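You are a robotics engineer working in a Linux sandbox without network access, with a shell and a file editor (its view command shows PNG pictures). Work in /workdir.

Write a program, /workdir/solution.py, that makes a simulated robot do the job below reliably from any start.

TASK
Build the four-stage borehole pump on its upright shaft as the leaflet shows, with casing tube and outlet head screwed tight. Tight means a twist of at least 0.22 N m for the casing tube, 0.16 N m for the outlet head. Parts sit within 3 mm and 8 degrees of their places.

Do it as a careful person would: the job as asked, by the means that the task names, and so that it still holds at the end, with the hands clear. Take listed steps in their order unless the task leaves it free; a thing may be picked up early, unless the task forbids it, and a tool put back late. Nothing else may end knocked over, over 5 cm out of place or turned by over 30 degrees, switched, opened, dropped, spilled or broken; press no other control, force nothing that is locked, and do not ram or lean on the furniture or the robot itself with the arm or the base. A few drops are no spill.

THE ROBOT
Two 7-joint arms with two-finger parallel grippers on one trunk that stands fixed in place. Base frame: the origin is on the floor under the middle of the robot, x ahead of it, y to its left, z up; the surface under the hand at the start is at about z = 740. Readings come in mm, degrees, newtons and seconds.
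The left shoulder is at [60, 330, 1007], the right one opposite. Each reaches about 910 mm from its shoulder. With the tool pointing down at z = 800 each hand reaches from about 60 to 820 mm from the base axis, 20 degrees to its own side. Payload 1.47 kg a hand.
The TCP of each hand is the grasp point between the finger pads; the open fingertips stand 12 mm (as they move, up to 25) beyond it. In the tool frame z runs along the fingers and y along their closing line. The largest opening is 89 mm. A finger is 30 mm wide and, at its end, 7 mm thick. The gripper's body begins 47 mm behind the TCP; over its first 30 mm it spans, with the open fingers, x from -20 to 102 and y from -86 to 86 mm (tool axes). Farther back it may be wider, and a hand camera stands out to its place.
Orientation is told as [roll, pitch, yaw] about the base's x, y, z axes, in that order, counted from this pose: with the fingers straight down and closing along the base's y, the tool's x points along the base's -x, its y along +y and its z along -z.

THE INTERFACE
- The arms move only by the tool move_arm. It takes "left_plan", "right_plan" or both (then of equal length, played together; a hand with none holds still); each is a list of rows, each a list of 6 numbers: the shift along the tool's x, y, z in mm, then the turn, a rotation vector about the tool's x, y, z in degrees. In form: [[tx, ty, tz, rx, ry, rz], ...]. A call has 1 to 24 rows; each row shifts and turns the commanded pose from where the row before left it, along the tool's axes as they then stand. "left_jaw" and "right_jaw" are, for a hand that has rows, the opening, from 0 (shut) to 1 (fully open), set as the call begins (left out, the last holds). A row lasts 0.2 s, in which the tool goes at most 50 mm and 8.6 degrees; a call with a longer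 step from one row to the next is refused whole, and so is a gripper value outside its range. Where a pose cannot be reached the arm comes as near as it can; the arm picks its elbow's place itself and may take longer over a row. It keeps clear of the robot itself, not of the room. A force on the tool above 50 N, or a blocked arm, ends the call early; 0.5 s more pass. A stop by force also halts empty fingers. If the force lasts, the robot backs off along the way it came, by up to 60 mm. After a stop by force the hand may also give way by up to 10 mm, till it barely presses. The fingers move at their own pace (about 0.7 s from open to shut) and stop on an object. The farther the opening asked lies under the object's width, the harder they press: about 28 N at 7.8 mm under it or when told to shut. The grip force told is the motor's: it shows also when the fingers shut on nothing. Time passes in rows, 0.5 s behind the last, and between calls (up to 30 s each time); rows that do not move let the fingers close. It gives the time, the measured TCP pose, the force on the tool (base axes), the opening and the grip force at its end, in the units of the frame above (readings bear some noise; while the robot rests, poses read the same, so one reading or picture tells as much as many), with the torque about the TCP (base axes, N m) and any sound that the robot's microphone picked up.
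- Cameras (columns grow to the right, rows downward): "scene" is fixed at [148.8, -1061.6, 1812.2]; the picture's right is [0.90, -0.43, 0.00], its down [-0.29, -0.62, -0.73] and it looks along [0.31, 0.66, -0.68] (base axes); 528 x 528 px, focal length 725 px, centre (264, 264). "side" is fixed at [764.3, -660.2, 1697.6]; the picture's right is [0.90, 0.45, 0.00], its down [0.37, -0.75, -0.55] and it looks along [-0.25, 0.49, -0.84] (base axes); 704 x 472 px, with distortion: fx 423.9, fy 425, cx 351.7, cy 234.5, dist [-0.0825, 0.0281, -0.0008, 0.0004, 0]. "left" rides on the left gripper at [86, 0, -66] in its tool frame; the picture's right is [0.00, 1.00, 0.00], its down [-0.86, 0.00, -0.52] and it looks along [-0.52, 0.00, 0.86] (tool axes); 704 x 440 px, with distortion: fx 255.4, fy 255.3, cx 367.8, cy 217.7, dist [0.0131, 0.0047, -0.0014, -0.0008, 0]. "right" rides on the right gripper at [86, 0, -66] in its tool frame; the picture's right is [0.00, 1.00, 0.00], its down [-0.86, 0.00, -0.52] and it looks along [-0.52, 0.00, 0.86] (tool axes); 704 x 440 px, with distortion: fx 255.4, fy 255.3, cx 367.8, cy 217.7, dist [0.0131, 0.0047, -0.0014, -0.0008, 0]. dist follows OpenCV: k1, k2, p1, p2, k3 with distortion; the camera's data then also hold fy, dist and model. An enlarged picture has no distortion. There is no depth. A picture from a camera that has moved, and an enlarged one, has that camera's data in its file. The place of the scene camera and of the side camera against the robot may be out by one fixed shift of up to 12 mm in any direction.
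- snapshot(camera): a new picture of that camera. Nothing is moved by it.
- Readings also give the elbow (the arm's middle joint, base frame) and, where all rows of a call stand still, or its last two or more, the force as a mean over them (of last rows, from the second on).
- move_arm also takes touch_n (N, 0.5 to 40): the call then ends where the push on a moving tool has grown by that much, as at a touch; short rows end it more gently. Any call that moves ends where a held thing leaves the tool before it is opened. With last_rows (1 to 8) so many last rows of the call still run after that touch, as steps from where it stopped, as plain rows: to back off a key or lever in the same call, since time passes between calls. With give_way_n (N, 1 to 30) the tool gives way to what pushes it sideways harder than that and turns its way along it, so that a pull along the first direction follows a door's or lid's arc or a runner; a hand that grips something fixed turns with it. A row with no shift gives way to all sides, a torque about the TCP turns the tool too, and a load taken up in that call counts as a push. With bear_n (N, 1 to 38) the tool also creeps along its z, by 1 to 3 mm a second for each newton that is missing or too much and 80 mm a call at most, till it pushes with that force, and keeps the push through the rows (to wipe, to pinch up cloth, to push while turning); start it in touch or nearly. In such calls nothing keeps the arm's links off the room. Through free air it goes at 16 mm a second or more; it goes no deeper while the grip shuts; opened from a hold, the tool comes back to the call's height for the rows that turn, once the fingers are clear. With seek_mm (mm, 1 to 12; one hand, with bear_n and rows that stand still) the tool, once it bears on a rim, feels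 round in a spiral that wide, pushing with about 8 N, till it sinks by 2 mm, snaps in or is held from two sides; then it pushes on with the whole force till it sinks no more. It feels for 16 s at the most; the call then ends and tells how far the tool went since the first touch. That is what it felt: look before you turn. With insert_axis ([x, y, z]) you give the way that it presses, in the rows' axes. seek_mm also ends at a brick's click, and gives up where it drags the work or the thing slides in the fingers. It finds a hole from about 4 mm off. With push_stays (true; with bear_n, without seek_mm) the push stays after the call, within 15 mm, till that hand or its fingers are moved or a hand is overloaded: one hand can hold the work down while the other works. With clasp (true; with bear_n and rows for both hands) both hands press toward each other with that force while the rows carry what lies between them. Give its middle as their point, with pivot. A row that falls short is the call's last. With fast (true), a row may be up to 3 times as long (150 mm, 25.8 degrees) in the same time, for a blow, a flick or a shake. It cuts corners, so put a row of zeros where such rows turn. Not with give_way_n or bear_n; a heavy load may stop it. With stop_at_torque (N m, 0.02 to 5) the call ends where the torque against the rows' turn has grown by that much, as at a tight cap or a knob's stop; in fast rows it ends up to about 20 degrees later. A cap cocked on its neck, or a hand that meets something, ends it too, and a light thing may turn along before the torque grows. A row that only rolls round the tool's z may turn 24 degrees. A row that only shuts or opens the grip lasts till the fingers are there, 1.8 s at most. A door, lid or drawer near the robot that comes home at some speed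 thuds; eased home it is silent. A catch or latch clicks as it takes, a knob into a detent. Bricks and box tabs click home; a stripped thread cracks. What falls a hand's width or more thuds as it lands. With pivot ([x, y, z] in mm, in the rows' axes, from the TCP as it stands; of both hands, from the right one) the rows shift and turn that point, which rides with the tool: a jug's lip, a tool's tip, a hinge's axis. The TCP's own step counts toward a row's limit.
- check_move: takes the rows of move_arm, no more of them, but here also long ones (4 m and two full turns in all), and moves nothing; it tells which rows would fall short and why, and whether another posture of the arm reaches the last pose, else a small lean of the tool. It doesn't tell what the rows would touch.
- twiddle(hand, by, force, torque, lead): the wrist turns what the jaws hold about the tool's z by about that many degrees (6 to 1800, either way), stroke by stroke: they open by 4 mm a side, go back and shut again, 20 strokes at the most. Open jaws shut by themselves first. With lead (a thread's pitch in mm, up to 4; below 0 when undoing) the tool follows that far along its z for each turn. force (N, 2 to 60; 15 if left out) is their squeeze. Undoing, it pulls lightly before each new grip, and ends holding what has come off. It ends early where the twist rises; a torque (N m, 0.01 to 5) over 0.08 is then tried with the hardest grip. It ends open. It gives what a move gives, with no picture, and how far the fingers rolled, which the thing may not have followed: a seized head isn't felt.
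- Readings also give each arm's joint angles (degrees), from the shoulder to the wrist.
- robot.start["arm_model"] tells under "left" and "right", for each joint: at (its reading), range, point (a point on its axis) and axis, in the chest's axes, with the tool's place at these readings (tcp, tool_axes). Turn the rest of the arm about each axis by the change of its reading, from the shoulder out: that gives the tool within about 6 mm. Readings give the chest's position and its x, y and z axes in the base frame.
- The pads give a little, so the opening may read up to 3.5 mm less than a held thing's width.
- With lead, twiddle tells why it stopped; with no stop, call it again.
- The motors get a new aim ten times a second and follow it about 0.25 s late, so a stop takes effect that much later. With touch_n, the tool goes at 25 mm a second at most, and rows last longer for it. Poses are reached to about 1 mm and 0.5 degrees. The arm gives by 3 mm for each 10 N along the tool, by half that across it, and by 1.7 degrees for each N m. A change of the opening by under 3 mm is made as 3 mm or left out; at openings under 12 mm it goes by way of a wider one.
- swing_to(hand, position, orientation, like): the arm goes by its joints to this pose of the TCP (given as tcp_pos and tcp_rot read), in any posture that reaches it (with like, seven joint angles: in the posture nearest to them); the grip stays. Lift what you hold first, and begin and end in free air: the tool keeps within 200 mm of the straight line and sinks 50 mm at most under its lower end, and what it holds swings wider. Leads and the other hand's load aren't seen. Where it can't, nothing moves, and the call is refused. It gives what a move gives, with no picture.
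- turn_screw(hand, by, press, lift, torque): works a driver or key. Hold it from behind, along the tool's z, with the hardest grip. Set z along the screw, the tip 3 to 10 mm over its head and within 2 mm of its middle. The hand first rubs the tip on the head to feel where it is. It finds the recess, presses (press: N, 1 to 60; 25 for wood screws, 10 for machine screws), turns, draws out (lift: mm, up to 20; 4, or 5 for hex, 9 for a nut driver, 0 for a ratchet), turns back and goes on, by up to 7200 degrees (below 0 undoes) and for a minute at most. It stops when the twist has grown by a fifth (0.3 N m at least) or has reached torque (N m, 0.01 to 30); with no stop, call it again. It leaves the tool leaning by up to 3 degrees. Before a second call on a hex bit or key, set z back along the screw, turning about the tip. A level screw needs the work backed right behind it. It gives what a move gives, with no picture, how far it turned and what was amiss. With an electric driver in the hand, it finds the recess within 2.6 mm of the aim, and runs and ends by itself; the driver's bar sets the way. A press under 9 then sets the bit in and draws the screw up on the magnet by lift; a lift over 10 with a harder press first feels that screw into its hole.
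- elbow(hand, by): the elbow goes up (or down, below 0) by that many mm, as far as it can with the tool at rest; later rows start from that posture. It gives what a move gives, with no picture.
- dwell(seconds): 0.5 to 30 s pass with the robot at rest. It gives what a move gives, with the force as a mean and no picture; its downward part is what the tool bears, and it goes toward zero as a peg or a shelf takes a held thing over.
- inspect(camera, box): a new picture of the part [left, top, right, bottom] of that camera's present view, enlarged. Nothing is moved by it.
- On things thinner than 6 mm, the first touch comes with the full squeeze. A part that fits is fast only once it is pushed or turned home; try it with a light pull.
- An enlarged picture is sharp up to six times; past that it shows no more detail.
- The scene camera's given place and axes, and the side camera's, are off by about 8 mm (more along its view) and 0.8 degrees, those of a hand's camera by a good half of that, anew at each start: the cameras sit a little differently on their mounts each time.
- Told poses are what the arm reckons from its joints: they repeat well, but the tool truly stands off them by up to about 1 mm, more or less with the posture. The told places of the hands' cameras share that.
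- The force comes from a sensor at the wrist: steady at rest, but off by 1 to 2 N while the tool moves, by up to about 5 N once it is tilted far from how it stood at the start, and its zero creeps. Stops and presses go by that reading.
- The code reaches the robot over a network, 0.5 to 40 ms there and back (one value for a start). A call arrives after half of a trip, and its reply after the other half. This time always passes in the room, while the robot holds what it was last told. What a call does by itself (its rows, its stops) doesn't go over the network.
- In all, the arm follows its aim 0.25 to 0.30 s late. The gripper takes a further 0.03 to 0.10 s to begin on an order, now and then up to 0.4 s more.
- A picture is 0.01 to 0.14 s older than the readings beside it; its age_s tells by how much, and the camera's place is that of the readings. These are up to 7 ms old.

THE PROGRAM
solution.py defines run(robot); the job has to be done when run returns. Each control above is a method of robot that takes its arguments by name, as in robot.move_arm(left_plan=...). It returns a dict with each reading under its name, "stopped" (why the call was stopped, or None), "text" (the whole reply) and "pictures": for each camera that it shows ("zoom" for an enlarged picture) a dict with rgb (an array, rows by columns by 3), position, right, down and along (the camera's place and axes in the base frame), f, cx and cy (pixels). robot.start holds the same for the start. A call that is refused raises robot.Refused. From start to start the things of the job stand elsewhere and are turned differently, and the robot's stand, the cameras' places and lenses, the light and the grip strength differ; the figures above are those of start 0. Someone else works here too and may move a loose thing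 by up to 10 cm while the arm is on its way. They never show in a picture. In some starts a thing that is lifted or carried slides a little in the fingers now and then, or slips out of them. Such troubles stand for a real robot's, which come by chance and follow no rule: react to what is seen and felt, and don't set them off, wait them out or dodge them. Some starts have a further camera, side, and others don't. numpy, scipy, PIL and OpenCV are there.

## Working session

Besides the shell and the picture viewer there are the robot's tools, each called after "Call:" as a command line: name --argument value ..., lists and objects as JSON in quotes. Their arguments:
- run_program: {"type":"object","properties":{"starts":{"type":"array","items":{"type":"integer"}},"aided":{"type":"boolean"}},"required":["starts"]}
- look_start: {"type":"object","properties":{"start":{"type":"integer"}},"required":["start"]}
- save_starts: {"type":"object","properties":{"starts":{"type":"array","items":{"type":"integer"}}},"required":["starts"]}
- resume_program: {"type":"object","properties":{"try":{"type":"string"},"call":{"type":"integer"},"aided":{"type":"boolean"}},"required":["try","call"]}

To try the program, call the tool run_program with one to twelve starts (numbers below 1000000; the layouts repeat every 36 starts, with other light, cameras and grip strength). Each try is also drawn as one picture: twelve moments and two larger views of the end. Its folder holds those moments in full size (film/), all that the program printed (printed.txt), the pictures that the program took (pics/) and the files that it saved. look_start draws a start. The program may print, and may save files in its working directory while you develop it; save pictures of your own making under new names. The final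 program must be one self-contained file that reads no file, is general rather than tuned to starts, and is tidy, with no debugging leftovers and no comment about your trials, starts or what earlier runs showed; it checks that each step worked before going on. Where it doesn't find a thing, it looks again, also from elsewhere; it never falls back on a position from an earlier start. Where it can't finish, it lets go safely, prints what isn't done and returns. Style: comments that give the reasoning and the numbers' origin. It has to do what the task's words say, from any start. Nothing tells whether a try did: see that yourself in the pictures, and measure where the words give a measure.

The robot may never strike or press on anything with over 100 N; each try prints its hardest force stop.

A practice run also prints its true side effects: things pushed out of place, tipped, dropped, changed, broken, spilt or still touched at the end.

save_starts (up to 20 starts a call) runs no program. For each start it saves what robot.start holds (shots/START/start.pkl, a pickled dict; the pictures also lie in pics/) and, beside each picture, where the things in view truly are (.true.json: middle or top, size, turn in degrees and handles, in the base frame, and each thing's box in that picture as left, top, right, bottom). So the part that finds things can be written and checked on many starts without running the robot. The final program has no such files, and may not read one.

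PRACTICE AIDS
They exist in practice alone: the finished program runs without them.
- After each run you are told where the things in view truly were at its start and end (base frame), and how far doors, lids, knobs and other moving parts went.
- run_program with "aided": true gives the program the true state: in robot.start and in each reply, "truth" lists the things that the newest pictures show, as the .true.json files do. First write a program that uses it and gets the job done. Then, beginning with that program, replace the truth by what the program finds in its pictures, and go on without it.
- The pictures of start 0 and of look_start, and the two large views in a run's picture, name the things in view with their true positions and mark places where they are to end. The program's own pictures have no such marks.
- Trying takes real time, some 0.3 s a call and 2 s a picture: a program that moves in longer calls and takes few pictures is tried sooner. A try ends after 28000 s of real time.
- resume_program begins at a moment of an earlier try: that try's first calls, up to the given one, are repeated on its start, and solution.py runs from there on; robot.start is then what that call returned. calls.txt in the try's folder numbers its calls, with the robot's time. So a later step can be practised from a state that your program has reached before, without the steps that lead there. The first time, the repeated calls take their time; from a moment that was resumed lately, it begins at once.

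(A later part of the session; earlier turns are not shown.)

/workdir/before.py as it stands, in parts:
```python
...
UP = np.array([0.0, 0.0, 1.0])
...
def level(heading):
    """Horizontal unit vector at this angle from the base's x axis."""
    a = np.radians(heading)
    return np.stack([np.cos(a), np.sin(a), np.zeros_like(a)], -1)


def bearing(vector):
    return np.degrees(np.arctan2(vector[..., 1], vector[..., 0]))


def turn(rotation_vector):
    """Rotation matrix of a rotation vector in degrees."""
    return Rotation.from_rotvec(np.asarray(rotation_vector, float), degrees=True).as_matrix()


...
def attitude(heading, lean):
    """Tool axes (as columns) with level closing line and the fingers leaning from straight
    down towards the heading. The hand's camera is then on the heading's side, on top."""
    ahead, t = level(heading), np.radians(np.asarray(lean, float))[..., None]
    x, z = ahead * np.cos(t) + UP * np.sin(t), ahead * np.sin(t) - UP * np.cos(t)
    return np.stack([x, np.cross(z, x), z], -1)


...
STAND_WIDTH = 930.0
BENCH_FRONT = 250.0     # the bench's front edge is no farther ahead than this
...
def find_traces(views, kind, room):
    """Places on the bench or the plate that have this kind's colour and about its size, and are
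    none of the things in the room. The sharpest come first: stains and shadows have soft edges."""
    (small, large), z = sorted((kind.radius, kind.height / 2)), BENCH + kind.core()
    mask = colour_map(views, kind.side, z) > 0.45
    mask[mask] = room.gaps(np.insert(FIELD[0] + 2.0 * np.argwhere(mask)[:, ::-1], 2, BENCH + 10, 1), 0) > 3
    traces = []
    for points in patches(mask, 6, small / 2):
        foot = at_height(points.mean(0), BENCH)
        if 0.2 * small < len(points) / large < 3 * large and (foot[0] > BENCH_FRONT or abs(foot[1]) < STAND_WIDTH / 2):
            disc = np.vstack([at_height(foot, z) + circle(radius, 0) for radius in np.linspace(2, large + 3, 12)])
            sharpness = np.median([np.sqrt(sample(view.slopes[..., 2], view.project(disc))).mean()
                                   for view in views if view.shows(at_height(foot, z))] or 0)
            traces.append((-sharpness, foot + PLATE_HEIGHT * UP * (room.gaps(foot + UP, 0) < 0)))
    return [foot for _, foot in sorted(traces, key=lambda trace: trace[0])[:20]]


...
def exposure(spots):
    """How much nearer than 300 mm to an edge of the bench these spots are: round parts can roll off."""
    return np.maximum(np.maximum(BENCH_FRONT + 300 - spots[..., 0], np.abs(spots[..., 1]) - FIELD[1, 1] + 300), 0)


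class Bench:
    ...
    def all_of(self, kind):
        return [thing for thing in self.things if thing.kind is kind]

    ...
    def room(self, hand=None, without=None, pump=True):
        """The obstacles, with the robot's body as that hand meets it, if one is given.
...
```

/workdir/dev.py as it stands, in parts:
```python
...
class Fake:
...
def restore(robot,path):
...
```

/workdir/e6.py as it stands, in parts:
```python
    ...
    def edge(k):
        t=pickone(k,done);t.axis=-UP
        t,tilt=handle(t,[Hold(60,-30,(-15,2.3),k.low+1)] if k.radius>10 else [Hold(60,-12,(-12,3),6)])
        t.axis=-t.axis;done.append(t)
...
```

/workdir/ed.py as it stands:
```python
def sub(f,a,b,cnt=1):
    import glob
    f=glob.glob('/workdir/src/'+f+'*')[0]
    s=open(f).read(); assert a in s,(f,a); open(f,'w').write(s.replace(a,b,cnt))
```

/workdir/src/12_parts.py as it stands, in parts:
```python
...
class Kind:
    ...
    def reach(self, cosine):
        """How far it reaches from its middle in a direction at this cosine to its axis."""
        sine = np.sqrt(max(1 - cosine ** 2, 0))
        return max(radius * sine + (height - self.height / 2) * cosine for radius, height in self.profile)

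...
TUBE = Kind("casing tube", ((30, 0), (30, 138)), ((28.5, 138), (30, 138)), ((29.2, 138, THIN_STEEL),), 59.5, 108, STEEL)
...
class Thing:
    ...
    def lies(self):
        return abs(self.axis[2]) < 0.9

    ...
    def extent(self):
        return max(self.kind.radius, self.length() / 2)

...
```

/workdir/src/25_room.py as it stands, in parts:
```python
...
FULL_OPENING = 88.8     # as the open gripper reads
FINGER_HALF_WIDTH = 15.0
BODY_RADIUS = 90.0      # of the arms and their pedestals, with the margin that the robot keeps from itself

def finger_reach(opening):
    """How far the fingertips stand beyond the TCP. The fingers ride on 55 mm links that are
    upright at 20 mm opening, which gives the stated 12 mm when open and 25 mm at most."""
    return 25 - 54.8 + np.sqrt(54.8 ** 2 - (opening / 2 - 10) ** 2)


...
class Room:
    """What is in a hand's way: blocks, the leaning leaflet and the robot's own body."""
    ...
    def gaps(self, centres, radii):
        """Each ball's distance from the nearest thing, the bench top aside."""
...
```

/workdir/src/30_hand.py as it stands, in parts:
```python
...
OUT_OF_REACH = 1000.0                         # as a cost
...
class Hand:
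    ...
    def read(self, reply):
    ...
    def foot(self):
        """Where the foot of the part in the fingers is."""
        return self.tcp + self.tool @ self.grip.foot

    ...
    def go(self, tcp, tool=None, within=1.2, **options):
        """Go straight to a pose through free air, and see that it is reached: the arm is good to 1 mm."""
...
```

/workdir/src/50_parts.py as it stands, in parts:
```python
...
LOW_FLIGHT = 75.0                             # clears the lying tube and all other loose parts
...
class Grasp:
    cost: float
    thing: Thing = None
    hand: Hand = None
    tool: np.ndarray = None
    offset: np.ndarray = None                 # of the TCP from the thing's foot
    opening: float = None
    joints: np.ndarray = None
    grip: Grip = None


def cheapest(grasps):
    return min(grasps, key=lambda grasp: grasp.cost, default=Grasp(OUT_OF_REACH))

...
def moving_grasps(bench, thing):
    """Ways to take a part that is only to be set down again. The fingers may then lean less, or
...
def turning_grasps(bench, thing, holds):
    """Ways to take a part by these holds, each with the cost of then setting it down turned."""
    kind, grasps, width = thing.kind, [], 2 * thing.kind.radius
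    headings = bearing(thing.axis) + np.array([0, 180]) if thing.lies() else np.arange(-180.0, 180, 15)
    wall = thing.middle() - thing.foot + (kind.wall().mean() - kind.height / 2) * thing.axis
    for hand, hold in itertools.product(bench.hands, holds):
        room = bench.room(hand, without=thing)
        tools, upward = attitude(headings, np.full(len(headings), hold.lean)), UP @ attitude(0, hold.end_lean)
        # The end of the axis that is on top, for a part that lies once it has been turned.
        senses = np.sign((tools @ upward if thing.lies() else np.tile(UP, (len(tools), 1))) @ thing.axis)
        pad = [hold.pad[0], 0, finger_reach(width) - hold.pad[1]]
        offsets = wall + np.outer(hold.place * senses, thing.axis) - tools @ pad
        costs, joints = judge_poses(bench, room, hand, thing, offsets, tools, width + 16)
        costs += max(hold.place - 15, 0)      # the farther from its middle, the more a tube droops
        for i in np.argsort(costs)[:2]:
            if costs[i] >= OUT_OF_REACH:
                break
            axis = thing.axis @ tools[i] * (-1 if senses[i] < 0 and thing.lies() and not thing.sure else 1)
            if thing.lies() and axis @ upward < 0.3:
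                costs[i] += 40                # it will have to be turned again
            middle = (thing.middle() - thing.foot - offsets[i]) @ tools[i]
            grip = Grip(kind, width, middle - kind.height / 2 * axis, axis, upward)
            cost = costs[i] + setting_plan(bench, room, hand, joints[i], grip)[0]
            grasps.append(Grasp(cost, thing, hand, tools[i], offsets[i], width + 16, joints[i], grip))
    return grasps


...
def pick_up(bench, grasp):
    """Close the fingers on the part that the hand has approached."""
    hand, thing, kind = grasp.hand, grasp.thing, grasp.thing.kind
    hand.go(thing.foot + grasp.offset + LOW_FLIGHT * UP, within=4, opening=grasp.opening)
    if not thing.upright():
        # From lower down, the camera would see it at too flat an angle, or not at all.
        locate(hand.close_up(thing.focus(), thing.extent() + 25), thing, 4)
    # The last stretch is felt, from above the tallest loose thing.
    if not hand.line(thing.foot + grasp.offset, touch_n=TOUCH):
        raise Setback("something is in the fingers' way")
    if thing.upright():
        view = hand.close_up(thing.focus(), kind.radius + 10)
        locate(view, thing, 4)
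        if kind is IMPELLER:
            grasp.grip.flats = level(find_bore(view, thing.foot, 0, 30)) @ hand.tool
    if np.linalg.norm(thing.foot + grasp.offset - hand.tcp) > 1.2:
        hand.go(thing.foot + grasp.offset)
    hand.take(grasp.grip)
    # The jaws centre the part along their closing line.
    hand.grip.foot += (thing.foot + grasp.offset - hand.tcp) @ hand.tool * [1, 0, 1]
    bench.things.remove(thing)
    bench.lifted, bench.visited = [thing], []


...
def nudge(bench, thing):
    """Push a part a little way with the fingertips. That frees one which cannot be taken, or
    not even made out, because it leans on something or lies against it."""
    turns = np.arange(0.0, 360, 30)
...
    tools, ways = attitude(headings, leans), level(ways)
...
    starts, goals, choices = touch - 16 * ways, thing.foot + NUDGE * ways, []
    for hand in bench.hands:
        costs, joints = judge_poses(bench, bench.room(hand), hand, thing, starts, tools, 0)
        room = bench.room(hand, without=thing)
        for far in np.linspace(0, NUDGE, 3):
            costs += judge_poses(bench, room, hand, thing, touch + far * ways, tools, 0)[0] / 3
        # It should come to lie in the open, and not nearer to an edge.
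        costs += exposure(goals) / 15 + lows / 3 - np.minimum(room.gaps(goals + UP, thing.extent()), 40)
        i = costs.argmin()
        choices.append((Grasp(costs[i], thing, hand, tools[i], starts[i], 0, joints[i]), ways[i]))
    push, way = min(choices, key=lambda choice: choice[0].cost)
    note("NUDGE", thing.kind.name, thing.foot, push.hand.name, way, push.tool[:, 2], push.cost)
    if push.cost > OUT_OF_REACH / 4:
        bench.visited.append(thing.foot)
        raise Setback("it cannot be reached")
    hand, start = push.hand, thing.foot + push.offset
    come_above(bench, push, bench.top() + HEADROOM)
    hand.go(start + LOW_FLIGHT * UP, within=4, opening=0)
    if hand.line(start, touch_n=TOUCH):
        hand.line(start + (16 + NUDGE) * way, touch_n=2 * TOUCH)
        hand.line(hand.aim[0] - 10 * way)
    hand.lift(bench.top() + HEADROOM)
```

```bash
cd /workdir; python - <<'E'
from ed import sub
sub('50','''    headings = bearing(thing.axis) + np.array([0, 180]) if thing.lies() else np.arange(-180.0, 180, 15)
    wall =''','''    ways = np.arange(-180.0, 180, 15), [0]
    if thing.lies():
        # Tilted round the part's axis, the hand reaches 100 mm farther, or keeps off something tall.
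        ways = bearing(thing.axis) + np.array([0, 180]), [0, -14, 14, -20, 20, -26, 26]
    headings, tilts = (values.ravel() for values in np.meshgrid(*ways))
    tilting = turn(np.outer(tilts, thing.axis))
    tips = np.array([[x * FINGER_HALF_WIDTH, y * (opening / 2 + FINGER_THICKNESS), finger_reach(opening)]
                     for x in (1, -1) for y in (1, -1) for opening in (width, width + 16)])
    wall =''')
sub('50','''        tools, upward = attitude(headings, np.full(len(headings), hold.lean)), UP @ attitude(0, hold.end_lean)
''','''        tools, upward = tilting @ attitude(headings, np.full(len(headings), hold.lean)), UP @ attitude(0, hold.end_lean)
''')
sub('50','''        costs += max(hold.place - 15, 0)      # the farther from its middle, the more a tube droops
''','''        costs += max(hold.place - 15, 0)      # the farther from its middle, the more a tube droops
        costs += np.abs(tilts) / 3 + OUT_OF_REACH * (offsets[:, 2] + (tools[:, 2] @ tips.T).min(1) < 2)
''')
sub('50','''            grasps.append(Grasp(cost, thing, hand, tools[i], offsets[i], width + 16, joints[i], grip))
''','''            grasps.append(Grasp(cost, thing, hand, tools[i], offsets[i], width + 16, joints[i], grip, tilting[i] @ UP))
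''')
sub('50','''    grip: Grip = None


def cheapest''','''    grip: Grip = None
    side: np.ndarray = field(default_factory=UP.copy)     # from which the hand comes at last


def cheapest''')
sub('50','''    hand.go(thing.foot + grasp.offset + LOW_FLIGHT * UP, within=4, opening=grasp.opening)
''','''    hand.go(thing.foot + grasp.offset + LOW_FLIGHT * grasp.side, within=4, opening=grasp.opening)
''')
sub('25','''FINGER_HALF_WIDTH = 15.0
''','''FINGER_HALF_WIDTH, FINGER_THICKNESS = 15.0, 7.0       # from the task
''')
sub('50','''        # It should come to lie in the open, and not nearer to an edge.
        costs += exposure(goals) / 15 + lows / 3 - np.minimum(room.gaps(goals + UP, thing.extent()), 40)
''','''        # It should come to lie in the open, not nearer to an edge, and well within the arm's reach.
        costs += exposure(goals) / 15 + lows / 3 - np.minimum(room.gaps(goals + UP, thing.extent()), 40)
        costs += np.maximum(np.linalg.norm(goals - hand.chain.shoulder, axis=1) - 750, 0)
''')
sub('18','''        if 0.2 * small < len(points) / large < 3 * large and (foot[0] > BENCH_FRONT or abs(foot[1]) < STAND_WIDTH / 2):
''','''        # The leaflet's white margin spills over its foot on the map.
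        free = Room([], room.leaflet).gaps(foot, 0.7 * small) > 0
        supported = foot[0] > BENCH_FRONT or abs(foot[1]) < STAND_WIDTH / 2
        if free and supported and 0.2 * small < len(points) / large < 3 * large:
''')
E
cat > t16.py <<'E'
exec(open("dev.py").read())
import sys
b=restore(Fake(34),'runs/067_start34/ck_18fi_*.pkl');B=b.bench
t=B.all_of(TUBE)[0];print(t.foot,bearing(t.axis))
t0=time.time()
for g in sorted(moving_grasps(B,t),key=lambda g:g.cost)[:6]: print(round(g.cost,1),g.hand.name,g.side,g.tool[:,2],g.joints,g.grip.upward)
print(time.time()-t0)
for x,y in ((800,-460),(830,-460),(870,-460),(890,-460),(910,-460),(830,-560),(760,-250),(800,400)):
    o=[]
    for h in range(0,180,30):
        t.foot=np.array([x,y,740.]);t.axis=level(h*1.)
        g=cheapest(moving_grasps(B,t));o.append(f'{g.cost:4.0f}({np.degrees(np.arccos(g.side[2])):2.0f})')
    print(x,y,*o)
E
python t16.py
```

```text
[ 851.14 -463.29  740.  ] 71.1495914464551
0.37484145164489746
800 -460   15(14)    6( 0)   11(14)   14(14)    6( 0)   10(14)
830 -460   12(14)    6( 0)   12(14)   21(20)   14(14)    9( 0)
870 -460    7( 0)   13(14) 1000( 0) 1000( 0)   24(14)    7( 0)
890 -460   31(14)   31(14) 1000( 0) 1000( 0)   23(14)   13(14)
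910 -460   26(14)   27(14) 1000( 0) 1000( 0) 1000( 0)   21( 0)
830 -560    8( 0)   13(14) 1000( 0) 1000( 0)   16(14)   10( 0)
760 -250   22(14)   12(14)    5( 0)   12(14)    5( 0)    9(14)
800 400   18(14)    8(14)    3( 0)   10(14)    9(14)    5( 0)
```

```bash
cd /workdir; cat src/50_parts*; cat t16.py
```

```text
# ------------------------------------------------------------ planning a grasp

# With the fingers leaning by 44 degrees, the shaft passes in front of the palm, so that a part can
# be carried all the way home, and the hand's camera stands almost straight above the part.
LEAN = 44.0
FITTING_LEANS = LEAN, 40, 50
HEADROOM = 20.0                               # under a part as it is carried over the pump
NUDGE = 55.0                                  # takes a ring right off another one
LOW_FLIGHT = 75.0                             # clears the lying tube and all other loose parts


@dataclass(frozen=True)
class Hold:
    """A way to take a part that is to be turned about the fingers' closing line."""
    lean: float         # of the fingers as they take it
    end_lean: float     # and as they let it go
    pad: tuple          # the point of the pads that takes it: its x, and how far behind the tips
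    place: float = 0    # on the part's axis: from the middle of its wall towards the end that is on top


# The tube is held as near its middle as the palm allows, so that it does not droop.
TUBE_UP = [Hold(lean, end_lean, (0, 12), place) for lean, end_lean, place
           in ((-22, 68, 15), (-12, 78, 15), (0, 90, 18), (30, -60, 15), (40, -50, 26))]
TUBE_DOWN = [Hold(lean, lean - 90, (0, 12), place) for lean, place in ((78, 15), (68, 15), (60, 21))]
# Beyond leans of 62 and -43 degrees the hand meets the bench. That is enough to take a ring past its
# tipping point; the head has to be laid on its side first.
RING_OVER = [Hold(62, -43, (-15, 2.3))]
RING_UP = [Hold(-30, 60, (-12, 2)), Hold(60, -30, (12, 2))]
BUSH_UP = [Hold(0, 60, (-11, 3))]
DISC_UP = [Hold(62, -38, (-3.5, 3)), Hold(-30, 62, (-3.5, 3))]
HEAD_UP = [Hold(62, -38, (-3, 6)), Hold(-30, 62, (-3, 6))]
HEAD_DOWN = [Hold(44, -27, (0, 8)), Hold(62, -9, (0, 8))]
# A fallen part that cannot be turned where it lies is first taken to a better spot.
AS_IT_LIES = [Hold(0, 0, (0, 4))]


@dataclass
class Grasp:
    cost: float
    thing: Thing = None
    hand: Hand = None
    tool: np.ndarray = None
    offset: np.ndarray = None                 # of the TCP from the thing's foot
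    opening: float = None
    joints: np.ndarray = None
    grip: Grip = None
    side: np.ndarray = field(default_factory=UP.copy)     # from which the hand comes at last


def cheapest(grasps):
    return min(grasps, key=lambda grasp: grasp.cost, default=Grasp(OUT_OF_REACH))


def judge_poses(bench, room, hand, thing, offsets, tools, opening):
    """Costs of taking a thing from these poses, coming from high above, and the postures there."""
    joints, reached = hand.chain.solve(thing.foot + offsets, tools)
    raised, also = hand.chain.solve(at_height(thing.foot, BENCH + bench.top() + HEADROOM) + offsets, tools, joints)
    gaps = hand.clearance(room, joints, opening)
    costs = np.max([posture_cost(joints + share * (raised - joints)) for share in (0, 0.5, 1)], 0)
    costs += shortage(gaps) + shortage(hand.clearance(room, raised, FULL_OPENING))
    costs += bench.repeats(hand, thing.foot + offsets, tools)
    costs[~reached | ~also | (np.min(gaps, 0) < 0)] = OUT_OF_REACH
    return costs, joints


def upright_grasps(bench, thing, leans=FITTING_LEANS, lows=(0,), pump=True):
    """For each hand and opening, the best way to take an upright part with one of these leans.
    The fingers go as low as they may on that kind, or down to one of `lows` if that is higher."""
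    kind, grasps = thing.kind, []
    ways = np.meshgrid(np.arange(-180.0, 180, 7.5), leans, np.unique(np.maximum(lows, kind.low)))
    headings, leans, lows = (values.ravel() for values in ways)
    # The pads' lowest corners take it a little behind its middle, where their edges have risen
    # by 1.8 mm at most; higher up on a part they have no such room.
    tools = attitude(headings, leans)
    behind = np.where(lows > kind.low, 0, 1.8 / np.tan(np.radians(np.maximum(leans, 22))))
    offsets = np.outer(lows, UP) - behind[:, None] * level(headings) - tools @ finger_edge(kind.width)
    for hand, play in itertools.product(bench.hands, (16, 9)):
        room = bench.room(hand, without=thing, pump=pump)
        costs, joints = judge_poses(bench, room, hand, thing, offsets, tools, kind.width + play)
        costs += np.abs(leans - LEAN) / 8 + (16 - play) / 3 + lows - kind.low
        i = costs.argmin()
        grip = Grip(kind, kind.width, -offsets[i] @ tools[i], UP @ tools[i])
        grasps.append(Grasp(costs[i], thing, hand, tools[i], offsets[i], kind.width + play, joints[i], grip))
    return grasps


def moving_grasps(bench, thing):
    """Ways to take a part that is only to be set down again. The fingers may then lean less, or
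    more to keep the camera off the pump, and may stay above the pump's plate."""
    if thing.upright():
        return upright_grasps(bench, thing, (62, 54, LEAN, 31, 20, 12, 4), (0, PLATE_HEIGHT + 1.5))
    if thing.lies():
        holds = {TUBE: TUBE_UP, HEAD: HEAD_UP, IMPELLER: DISC_UP, POPPET: DISC_UP, SPACER: BUSH_UP, SLEEVE: BUSH_UP}
        return turning_grasps(bench, thing, holds.get(thing.kind, RING_UP) + AS_IT_LIES)
    return turning_grasps(bench, thing, {TUBE: TUBE_DOWN, HEAD: HEAD_DOWN}.get(thing.kind, RING_OVER))


def turning_grasps(bench, thing, holds):
    """Ways to take a part by these holds, each with the cost of then setting it down turned."""
    kind, grasps, width = thing.kind, [], 2 * thing.kind.radius
    ways = np.arange(-180.0, 180, 15), [0]
    if thing.lies():
        # Tilted round the part's axis, the hand reaches 100 mm farther, or keeps off something tall.
        ways = bearing(thing.axis) + np.array([0, 180]), [0, -14, 14, -20, 20, -26, 26]
    headings, tilts = (values.ravel() for values in np.meshgrid(*ways))
    tilting = turn(np.outer(tilts, thing.axis))
    tips = np.array([[x * FINGER_HALF_WIDTH, y * (opening / 2 + FINGER_THICKNESS), finger_reach(opening)]
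                     for x in (1, -1) for y in (1, -1) for opening in (width, width + 16)])
    wall = thing.middle() - thing.foot + (kind.wall().mean() - kind.height / 2) * thing.axis
    for hand, hold in itertools.product(bench.hands, holds):
        room = bench.room(hand, without=thing)
        tools, upward = tilting @ attitude(headings, np.full(len(headings), hold.lean)), UP @ attitude(0, hold.end_lean)
        # The end of the axis that is on top, for a part that lies once it has been turned.
        senses = np.sign((tools @ upward if thing.lies() else np.tile(UP, (len(tools), 1))) @ thing.axis)
        pad = [hold.pad[0], 0, finger_reach(width) - hold.pad[1]]
        offsets = wall + np.outer(hold.place * senses, thing.axis) - tools @ pad
        costs, joints = judge_poses(bench, room, hand, thing, offsets, tools, width + 16)
        costs += max(hold.place - 15, 0)      # the farther from its middle, the more a tube droops
        costs += np.abs(tilts) / 3 + OUT_OF_REACH * (offsets[:, 2] + (tools[:, 2] @ tips.T).min(1) < 2)
        for i in np.argsort(costs)[:2]:
            if costs[i] >= OUT_OF_REACH:
                break
            axis = thing.axis @ tools[i] * (-1 if senses[i] < 0 and thing.lies() and not thing.sure else 1)
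            if thing.lies() and axis @ upward < 0.3:
                costs[i] += 40                # it will have to be turned again
            middle = (thing.middle() - thing.foot - offsets[i]) @ tools[i]
            grip = Grip(kind, width, middle - kind.height / 2 * axis, axis, upward)
            cost = costs[i] + setting_plan(bench, room, hand, joints[i], grip)[0]
            grasps.append(Grasp(cost, thing, hand, tools[i], offsets[i], width + 16, joints[i], grip, tilting[i] @ UP))
    return grasps


def uprighted(tool, direction):
    """The tool's axes, turned by the least that makes this direction of the tool point up."""
    return Rotation.align_vectors([UP], [tool @ direction])[0].as_matrix() @ tool


def setting_plan(bench, room, hand, joints, grip):
    """The best way, from that posture, to set what the hand holds down on a free spot: its cost,
    the TCP at the touch, the height at which it is carried, and the tool's axes."""
    tcp, held = (value[0] for value in hand.chain.forward(joints[None])[:2])
    tool = uprighted(held, grip.axis if grip.upward is None else grip.upward)
    ways = itertools.product(bench.free_spots(room, grip.kind, tcp), (LOW_FLIGHT, bench.top() + HEADROOM),
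                             range(-120, 121, 30))
    spots, heights, turns = (np.array(column) for column in zip(*ways))
    spins = turn(np.outer(turns, UP))
    ends, tools = spots - spins @ grip.bottom(tool), spins @ tool
    starts = tcp + np.outer(np.maximum(BENCH + heights - (tcp + grip.bottom(held))[2], 0), UP)
    stops = [(starts, np.tile(held, (len(starts), 1, 1))), (ends + np.outer(heights, UP), tools), (ends, tools)]
    # Short, low ways that end far from the bench's edges are liked best.
    costs = hand.carrying_costs(room, joints, grip, stops) + exposure(spots) / 15
    costs += np.linalg.norm(ends - tcp, axis=1) / 300 + np.abs(turns) / 100 + heights / 50
    best = costs.argmin()
    return costs[best], ends[best], heights[best], tools[best]


# ------------------------------------------------------ picking up, setting down

def locate(view, thing, reach):
    """Correct a thing's place by this view, which has to show it within `reach` of there."""
    if thing.lies():
        seen = fit_lying([view], thing.kind, thing.foot, bearing(thing.axis), reach)
        foot, score, there = seen.foot, seen.score, seen.score > 0.3
        note("  turned by", wrap(bearing(seen.axis) - bearing(thing.axis)))
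    else:
        # Rings score 0.7 or more and bare wood next to nothing; a lying part's outline is fainter.
        foot, score = fit([view], round_outline(thing.rings()), thing.foot, (reach, reach, 0))
        there = score > 0.5
    note("  located", foot - thing.foot, score, there)
    if not there:
        raise Setback("it is not where it was")
    thing.foot = foot


def come_above(bench, grasp, height):
    """Bring the open hand to where it would be with the part lifted to this height."""
    hand, foot = grasp.hand, grasp.thing.foot
    bench.tried.append((hand.name, foot + grasp.offset - WRIST_TO_TCP * grasp.tool[:, 2]))
    bench.visited.append(foot)
    above = at_height(foot, BENCH + height) + grasp.offset
    bench.call(hand, above, grasp.tool, hand.chain.solve(above, grasp.tool, grasp.joints)[0][0])


def approach(bench, grasp):
    """Bring the hand high over a part and look at it. Returns whether all is as mapped."""
    hand, thing = grasp.hand, grasp.thing
    note("TAKE", thing.kind.name, thing.foot, thing.axis, hand.name, "heading", bearing(grasp.tool[:, 1]) + 90, "lean", np.degrees(np.arcsin(grasp.tool[2, 0])), grasp.opening, grasp.cost)
    come_above(bench, grasp, bench.top() + HEADROOM)
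    view, upright = hand.close_up(thing.focus(), thing.extent() + 16), thing.upright()
    if thing.kind.underside and not thing.lies():
        # It may have been dropped, and from afar its two faces look much alike.
        faces = [replace(thing, axis=axis) for axis in (UP, -UP)]
        note("  faces", *[fit([view], round_outline(face.rings()), face.foot, (6, 6, 0))[1] for face in faces])
        thing.axis = max(faces, key=lambda face: fit([view], round_outline(face.rings()), face.foot, (6, 6, 0))[1]).axis
    locate(view, thing, 6)
    return not bench.add_newcomers(hand.close_up(thing.focus(), 110), thing.foot) and thing.upright() == upright


def pick_up(bench, grasp):
    """Close the fingers on the part that the hand has approached."""
    hand, thing, kind = grasp.hand, grasp.thing, grasp.thing.kind
    hand.go(thing.foot + grasp.offset + LOW_FLIGHT * grasp.side, within=4, opening=grasp.opening)
    if not thing.upright():
        # From lower down, the camera would see it at too flat an angle, or not at all.
        locate(hand.close_up(thing.focus(), thing.extent() + 25), thing, 4)
    # The last stretch is felt, from above the tallest loose thing.
    if not hand.line(thing.foot + grasp.offset, touch_n=TOUCH):
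        raise Setback("something is in the fingers' way")
    if thing.upright():
        view = hand.close_up(thing.focus(), kind.radius + 10)
        locate(view, thing, 4)
        if kind is IMPELLER:
            grasp.grip.flats = level(find_bore(view, thing.foot, 0, 30)) @ hand.tool
    if np.linalg.norm(thing.foot + grasp.offset - hand.tcp) > 1.2:
        hand.go(thing.foot + grasp.offset)
    hand.take(grasp.grip)
    # The jaws centre the part along their closing line.
    hand.grip.foot += (thing.foot + grasp.offset - hand.tcp) @ hand.tool * [1, 0, 1]
    bench.things.remove(thing)
    bench.lifted, bench.visited = [thing], []


def find_bore(view, foot, heading, reach):
    """The heading of one of the flats in an impeller's bore."""
    start = *(foot + IMPELLER.height * UP), heading
    (*_, heading), score = fit([view], polygon_outline(6, BORE_APOTHEM), start, (1, 1, 0, reach))
    note("  bore", heading - start[3], score)
    if score < 0.35:
        raise Setback("its bore does not show")
    return heading


def set_down(bench, hand):
    """Set what the hand holds down on a free spot of the bench. Returns whether it is known to
    rest there as it was held, and has not been left to tip over."""
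    grip = hand.grip
    _, end, height, tool = setting_plan(bench, bench.room(hand), hand, hand.joints, grip)
    note("SET DOWN", grip.kind.name, _, end + grip.bottom(tool), height, tool @ grip.axis)
    hand.lift(height)
    hand.go(end + height * UP, tool, within=4)
    if not hand.feel_down(height + OVERSHOOT):
        raise Setback("it does not touch the bench")
    note("  stood", hand.bottom() - end - grip.bottom(tool))
    axis = hand.tool @ grip.axis
    rest = max((UP, -UP, grip.kind.toppled(bearing(axis))), key=lambda rest: rest @ axis)
    bench.things.append(Thing(grip.kind, at_height(hand.bottom(), BENCH), rest, sure=True))
    hand.jaws(FULL_OPENING)
    hand.rise(end[2] + 90)
    return axis @ rest > np.cos(np.radians(5))


def nudge(bench, thing):
    """Push a part a little way with the fingertips. That frees one which cannot be taken, or
    not even made out, because it leans on something or lies against it."""
    turns = np.arange(0.0, 360, 30)
    ways, headings, leans, lows = (values.ravel() for values in np.meshgrid(turns, turns, (10, LEAN, 60), (3, 9)))
    tools, ways = attitude(headings, leans), level(ways)
    touch = np.outer(lows, UP) - thing.extent() * ways - tools @ finger_edge(0)
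    starts, goals, choices = touch - 16 * ways, thing.foot + NUDGE * ways, []
    for hand in bench.hands:
        costs, joints = judge_poses(bench, bench.room(hand), hand, thing, starts, tools, 0)
        room = bench.room(hand, without=thing)
        for far in np.linspace(0, NUDGE, 3):
            costs += judge_poses(bench, room, hand, thing, touch + far * ways, tools, 0)[0] / 3
        # It should come to lie in the open, not nearer to an edge, and well within the arm's reach.
        costs += exposure(goals) / 15 + lows / 3 - np.minimum(room.gaps(goals + UP, thing.extent()), 40)
        costs += np.maximum(np.linalg.norm(goals - hand.chain.shoulder, axis=1) - 750, 0)
        i = costs.argmin()
        choices.append((Grasp(costs[i], thing, hand, tools[i], starts[i], 0, joints[i]), ways[i]))
    push, way = min(choices, key=lambda choice: choice[0].cost)
    note("NUDGE", thing.kind.name, thing.foot, push.hand.name, way, push.tool[:, 2], push.cost)
    if push.cost > OUT_OF_REACH / 4:
        bench.visited.append(thing.foot)
        raise Setback("it cannot be reached")
    hand, start = push.hand, thing.foot + push.offset
    come_above(bench, push, bench.top() + HEADROOM)
    hand.go(start + LOW_FLIGHT * UP, within=4, opening=0)
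    if hand.line(start, touch_n=TOUCH):
        hand.line(start + (16 + NUDGE) * way, touch_n=2 * TOUCH)
        hand.line(hand.aim[0] - 10 * way)
    hand.lift(bench.top() + HEADROOM)
exec(open("dev.py").read())
import sys
b=restore(Fake(34),'runs/067_start34/ck_18fi_*.pkl');B=b.bench
t=B.all_of(TUBE)[0];print(t.foot,bearing(t.axis))
t0=time.time()
for g in sorted(moving_grasps(B,t),key=lambda g:g.cost)[:6]: print(round(g.cost,1),g.hand.name,g.side,g.tool[:,2],g.joints,g.grip.upward)
print(time.time()-t0)
for x,y in ((800,-460),(830,-460),(870,-460),(890,-460),(910,-460),(830,-560),(760,-250),(800,400)):
    o=[]
    for h in range(0,180,30):
        t.foot=np.array([x,y,740.]);t.axis=level(h*1.)
        g=cheapest(moving_grasps(B,t));o.append(f'{g.cost:4.0f}({np.degrees(np.arccos(g.side[2])):2.0f})')
    print(x,y,*o)
```

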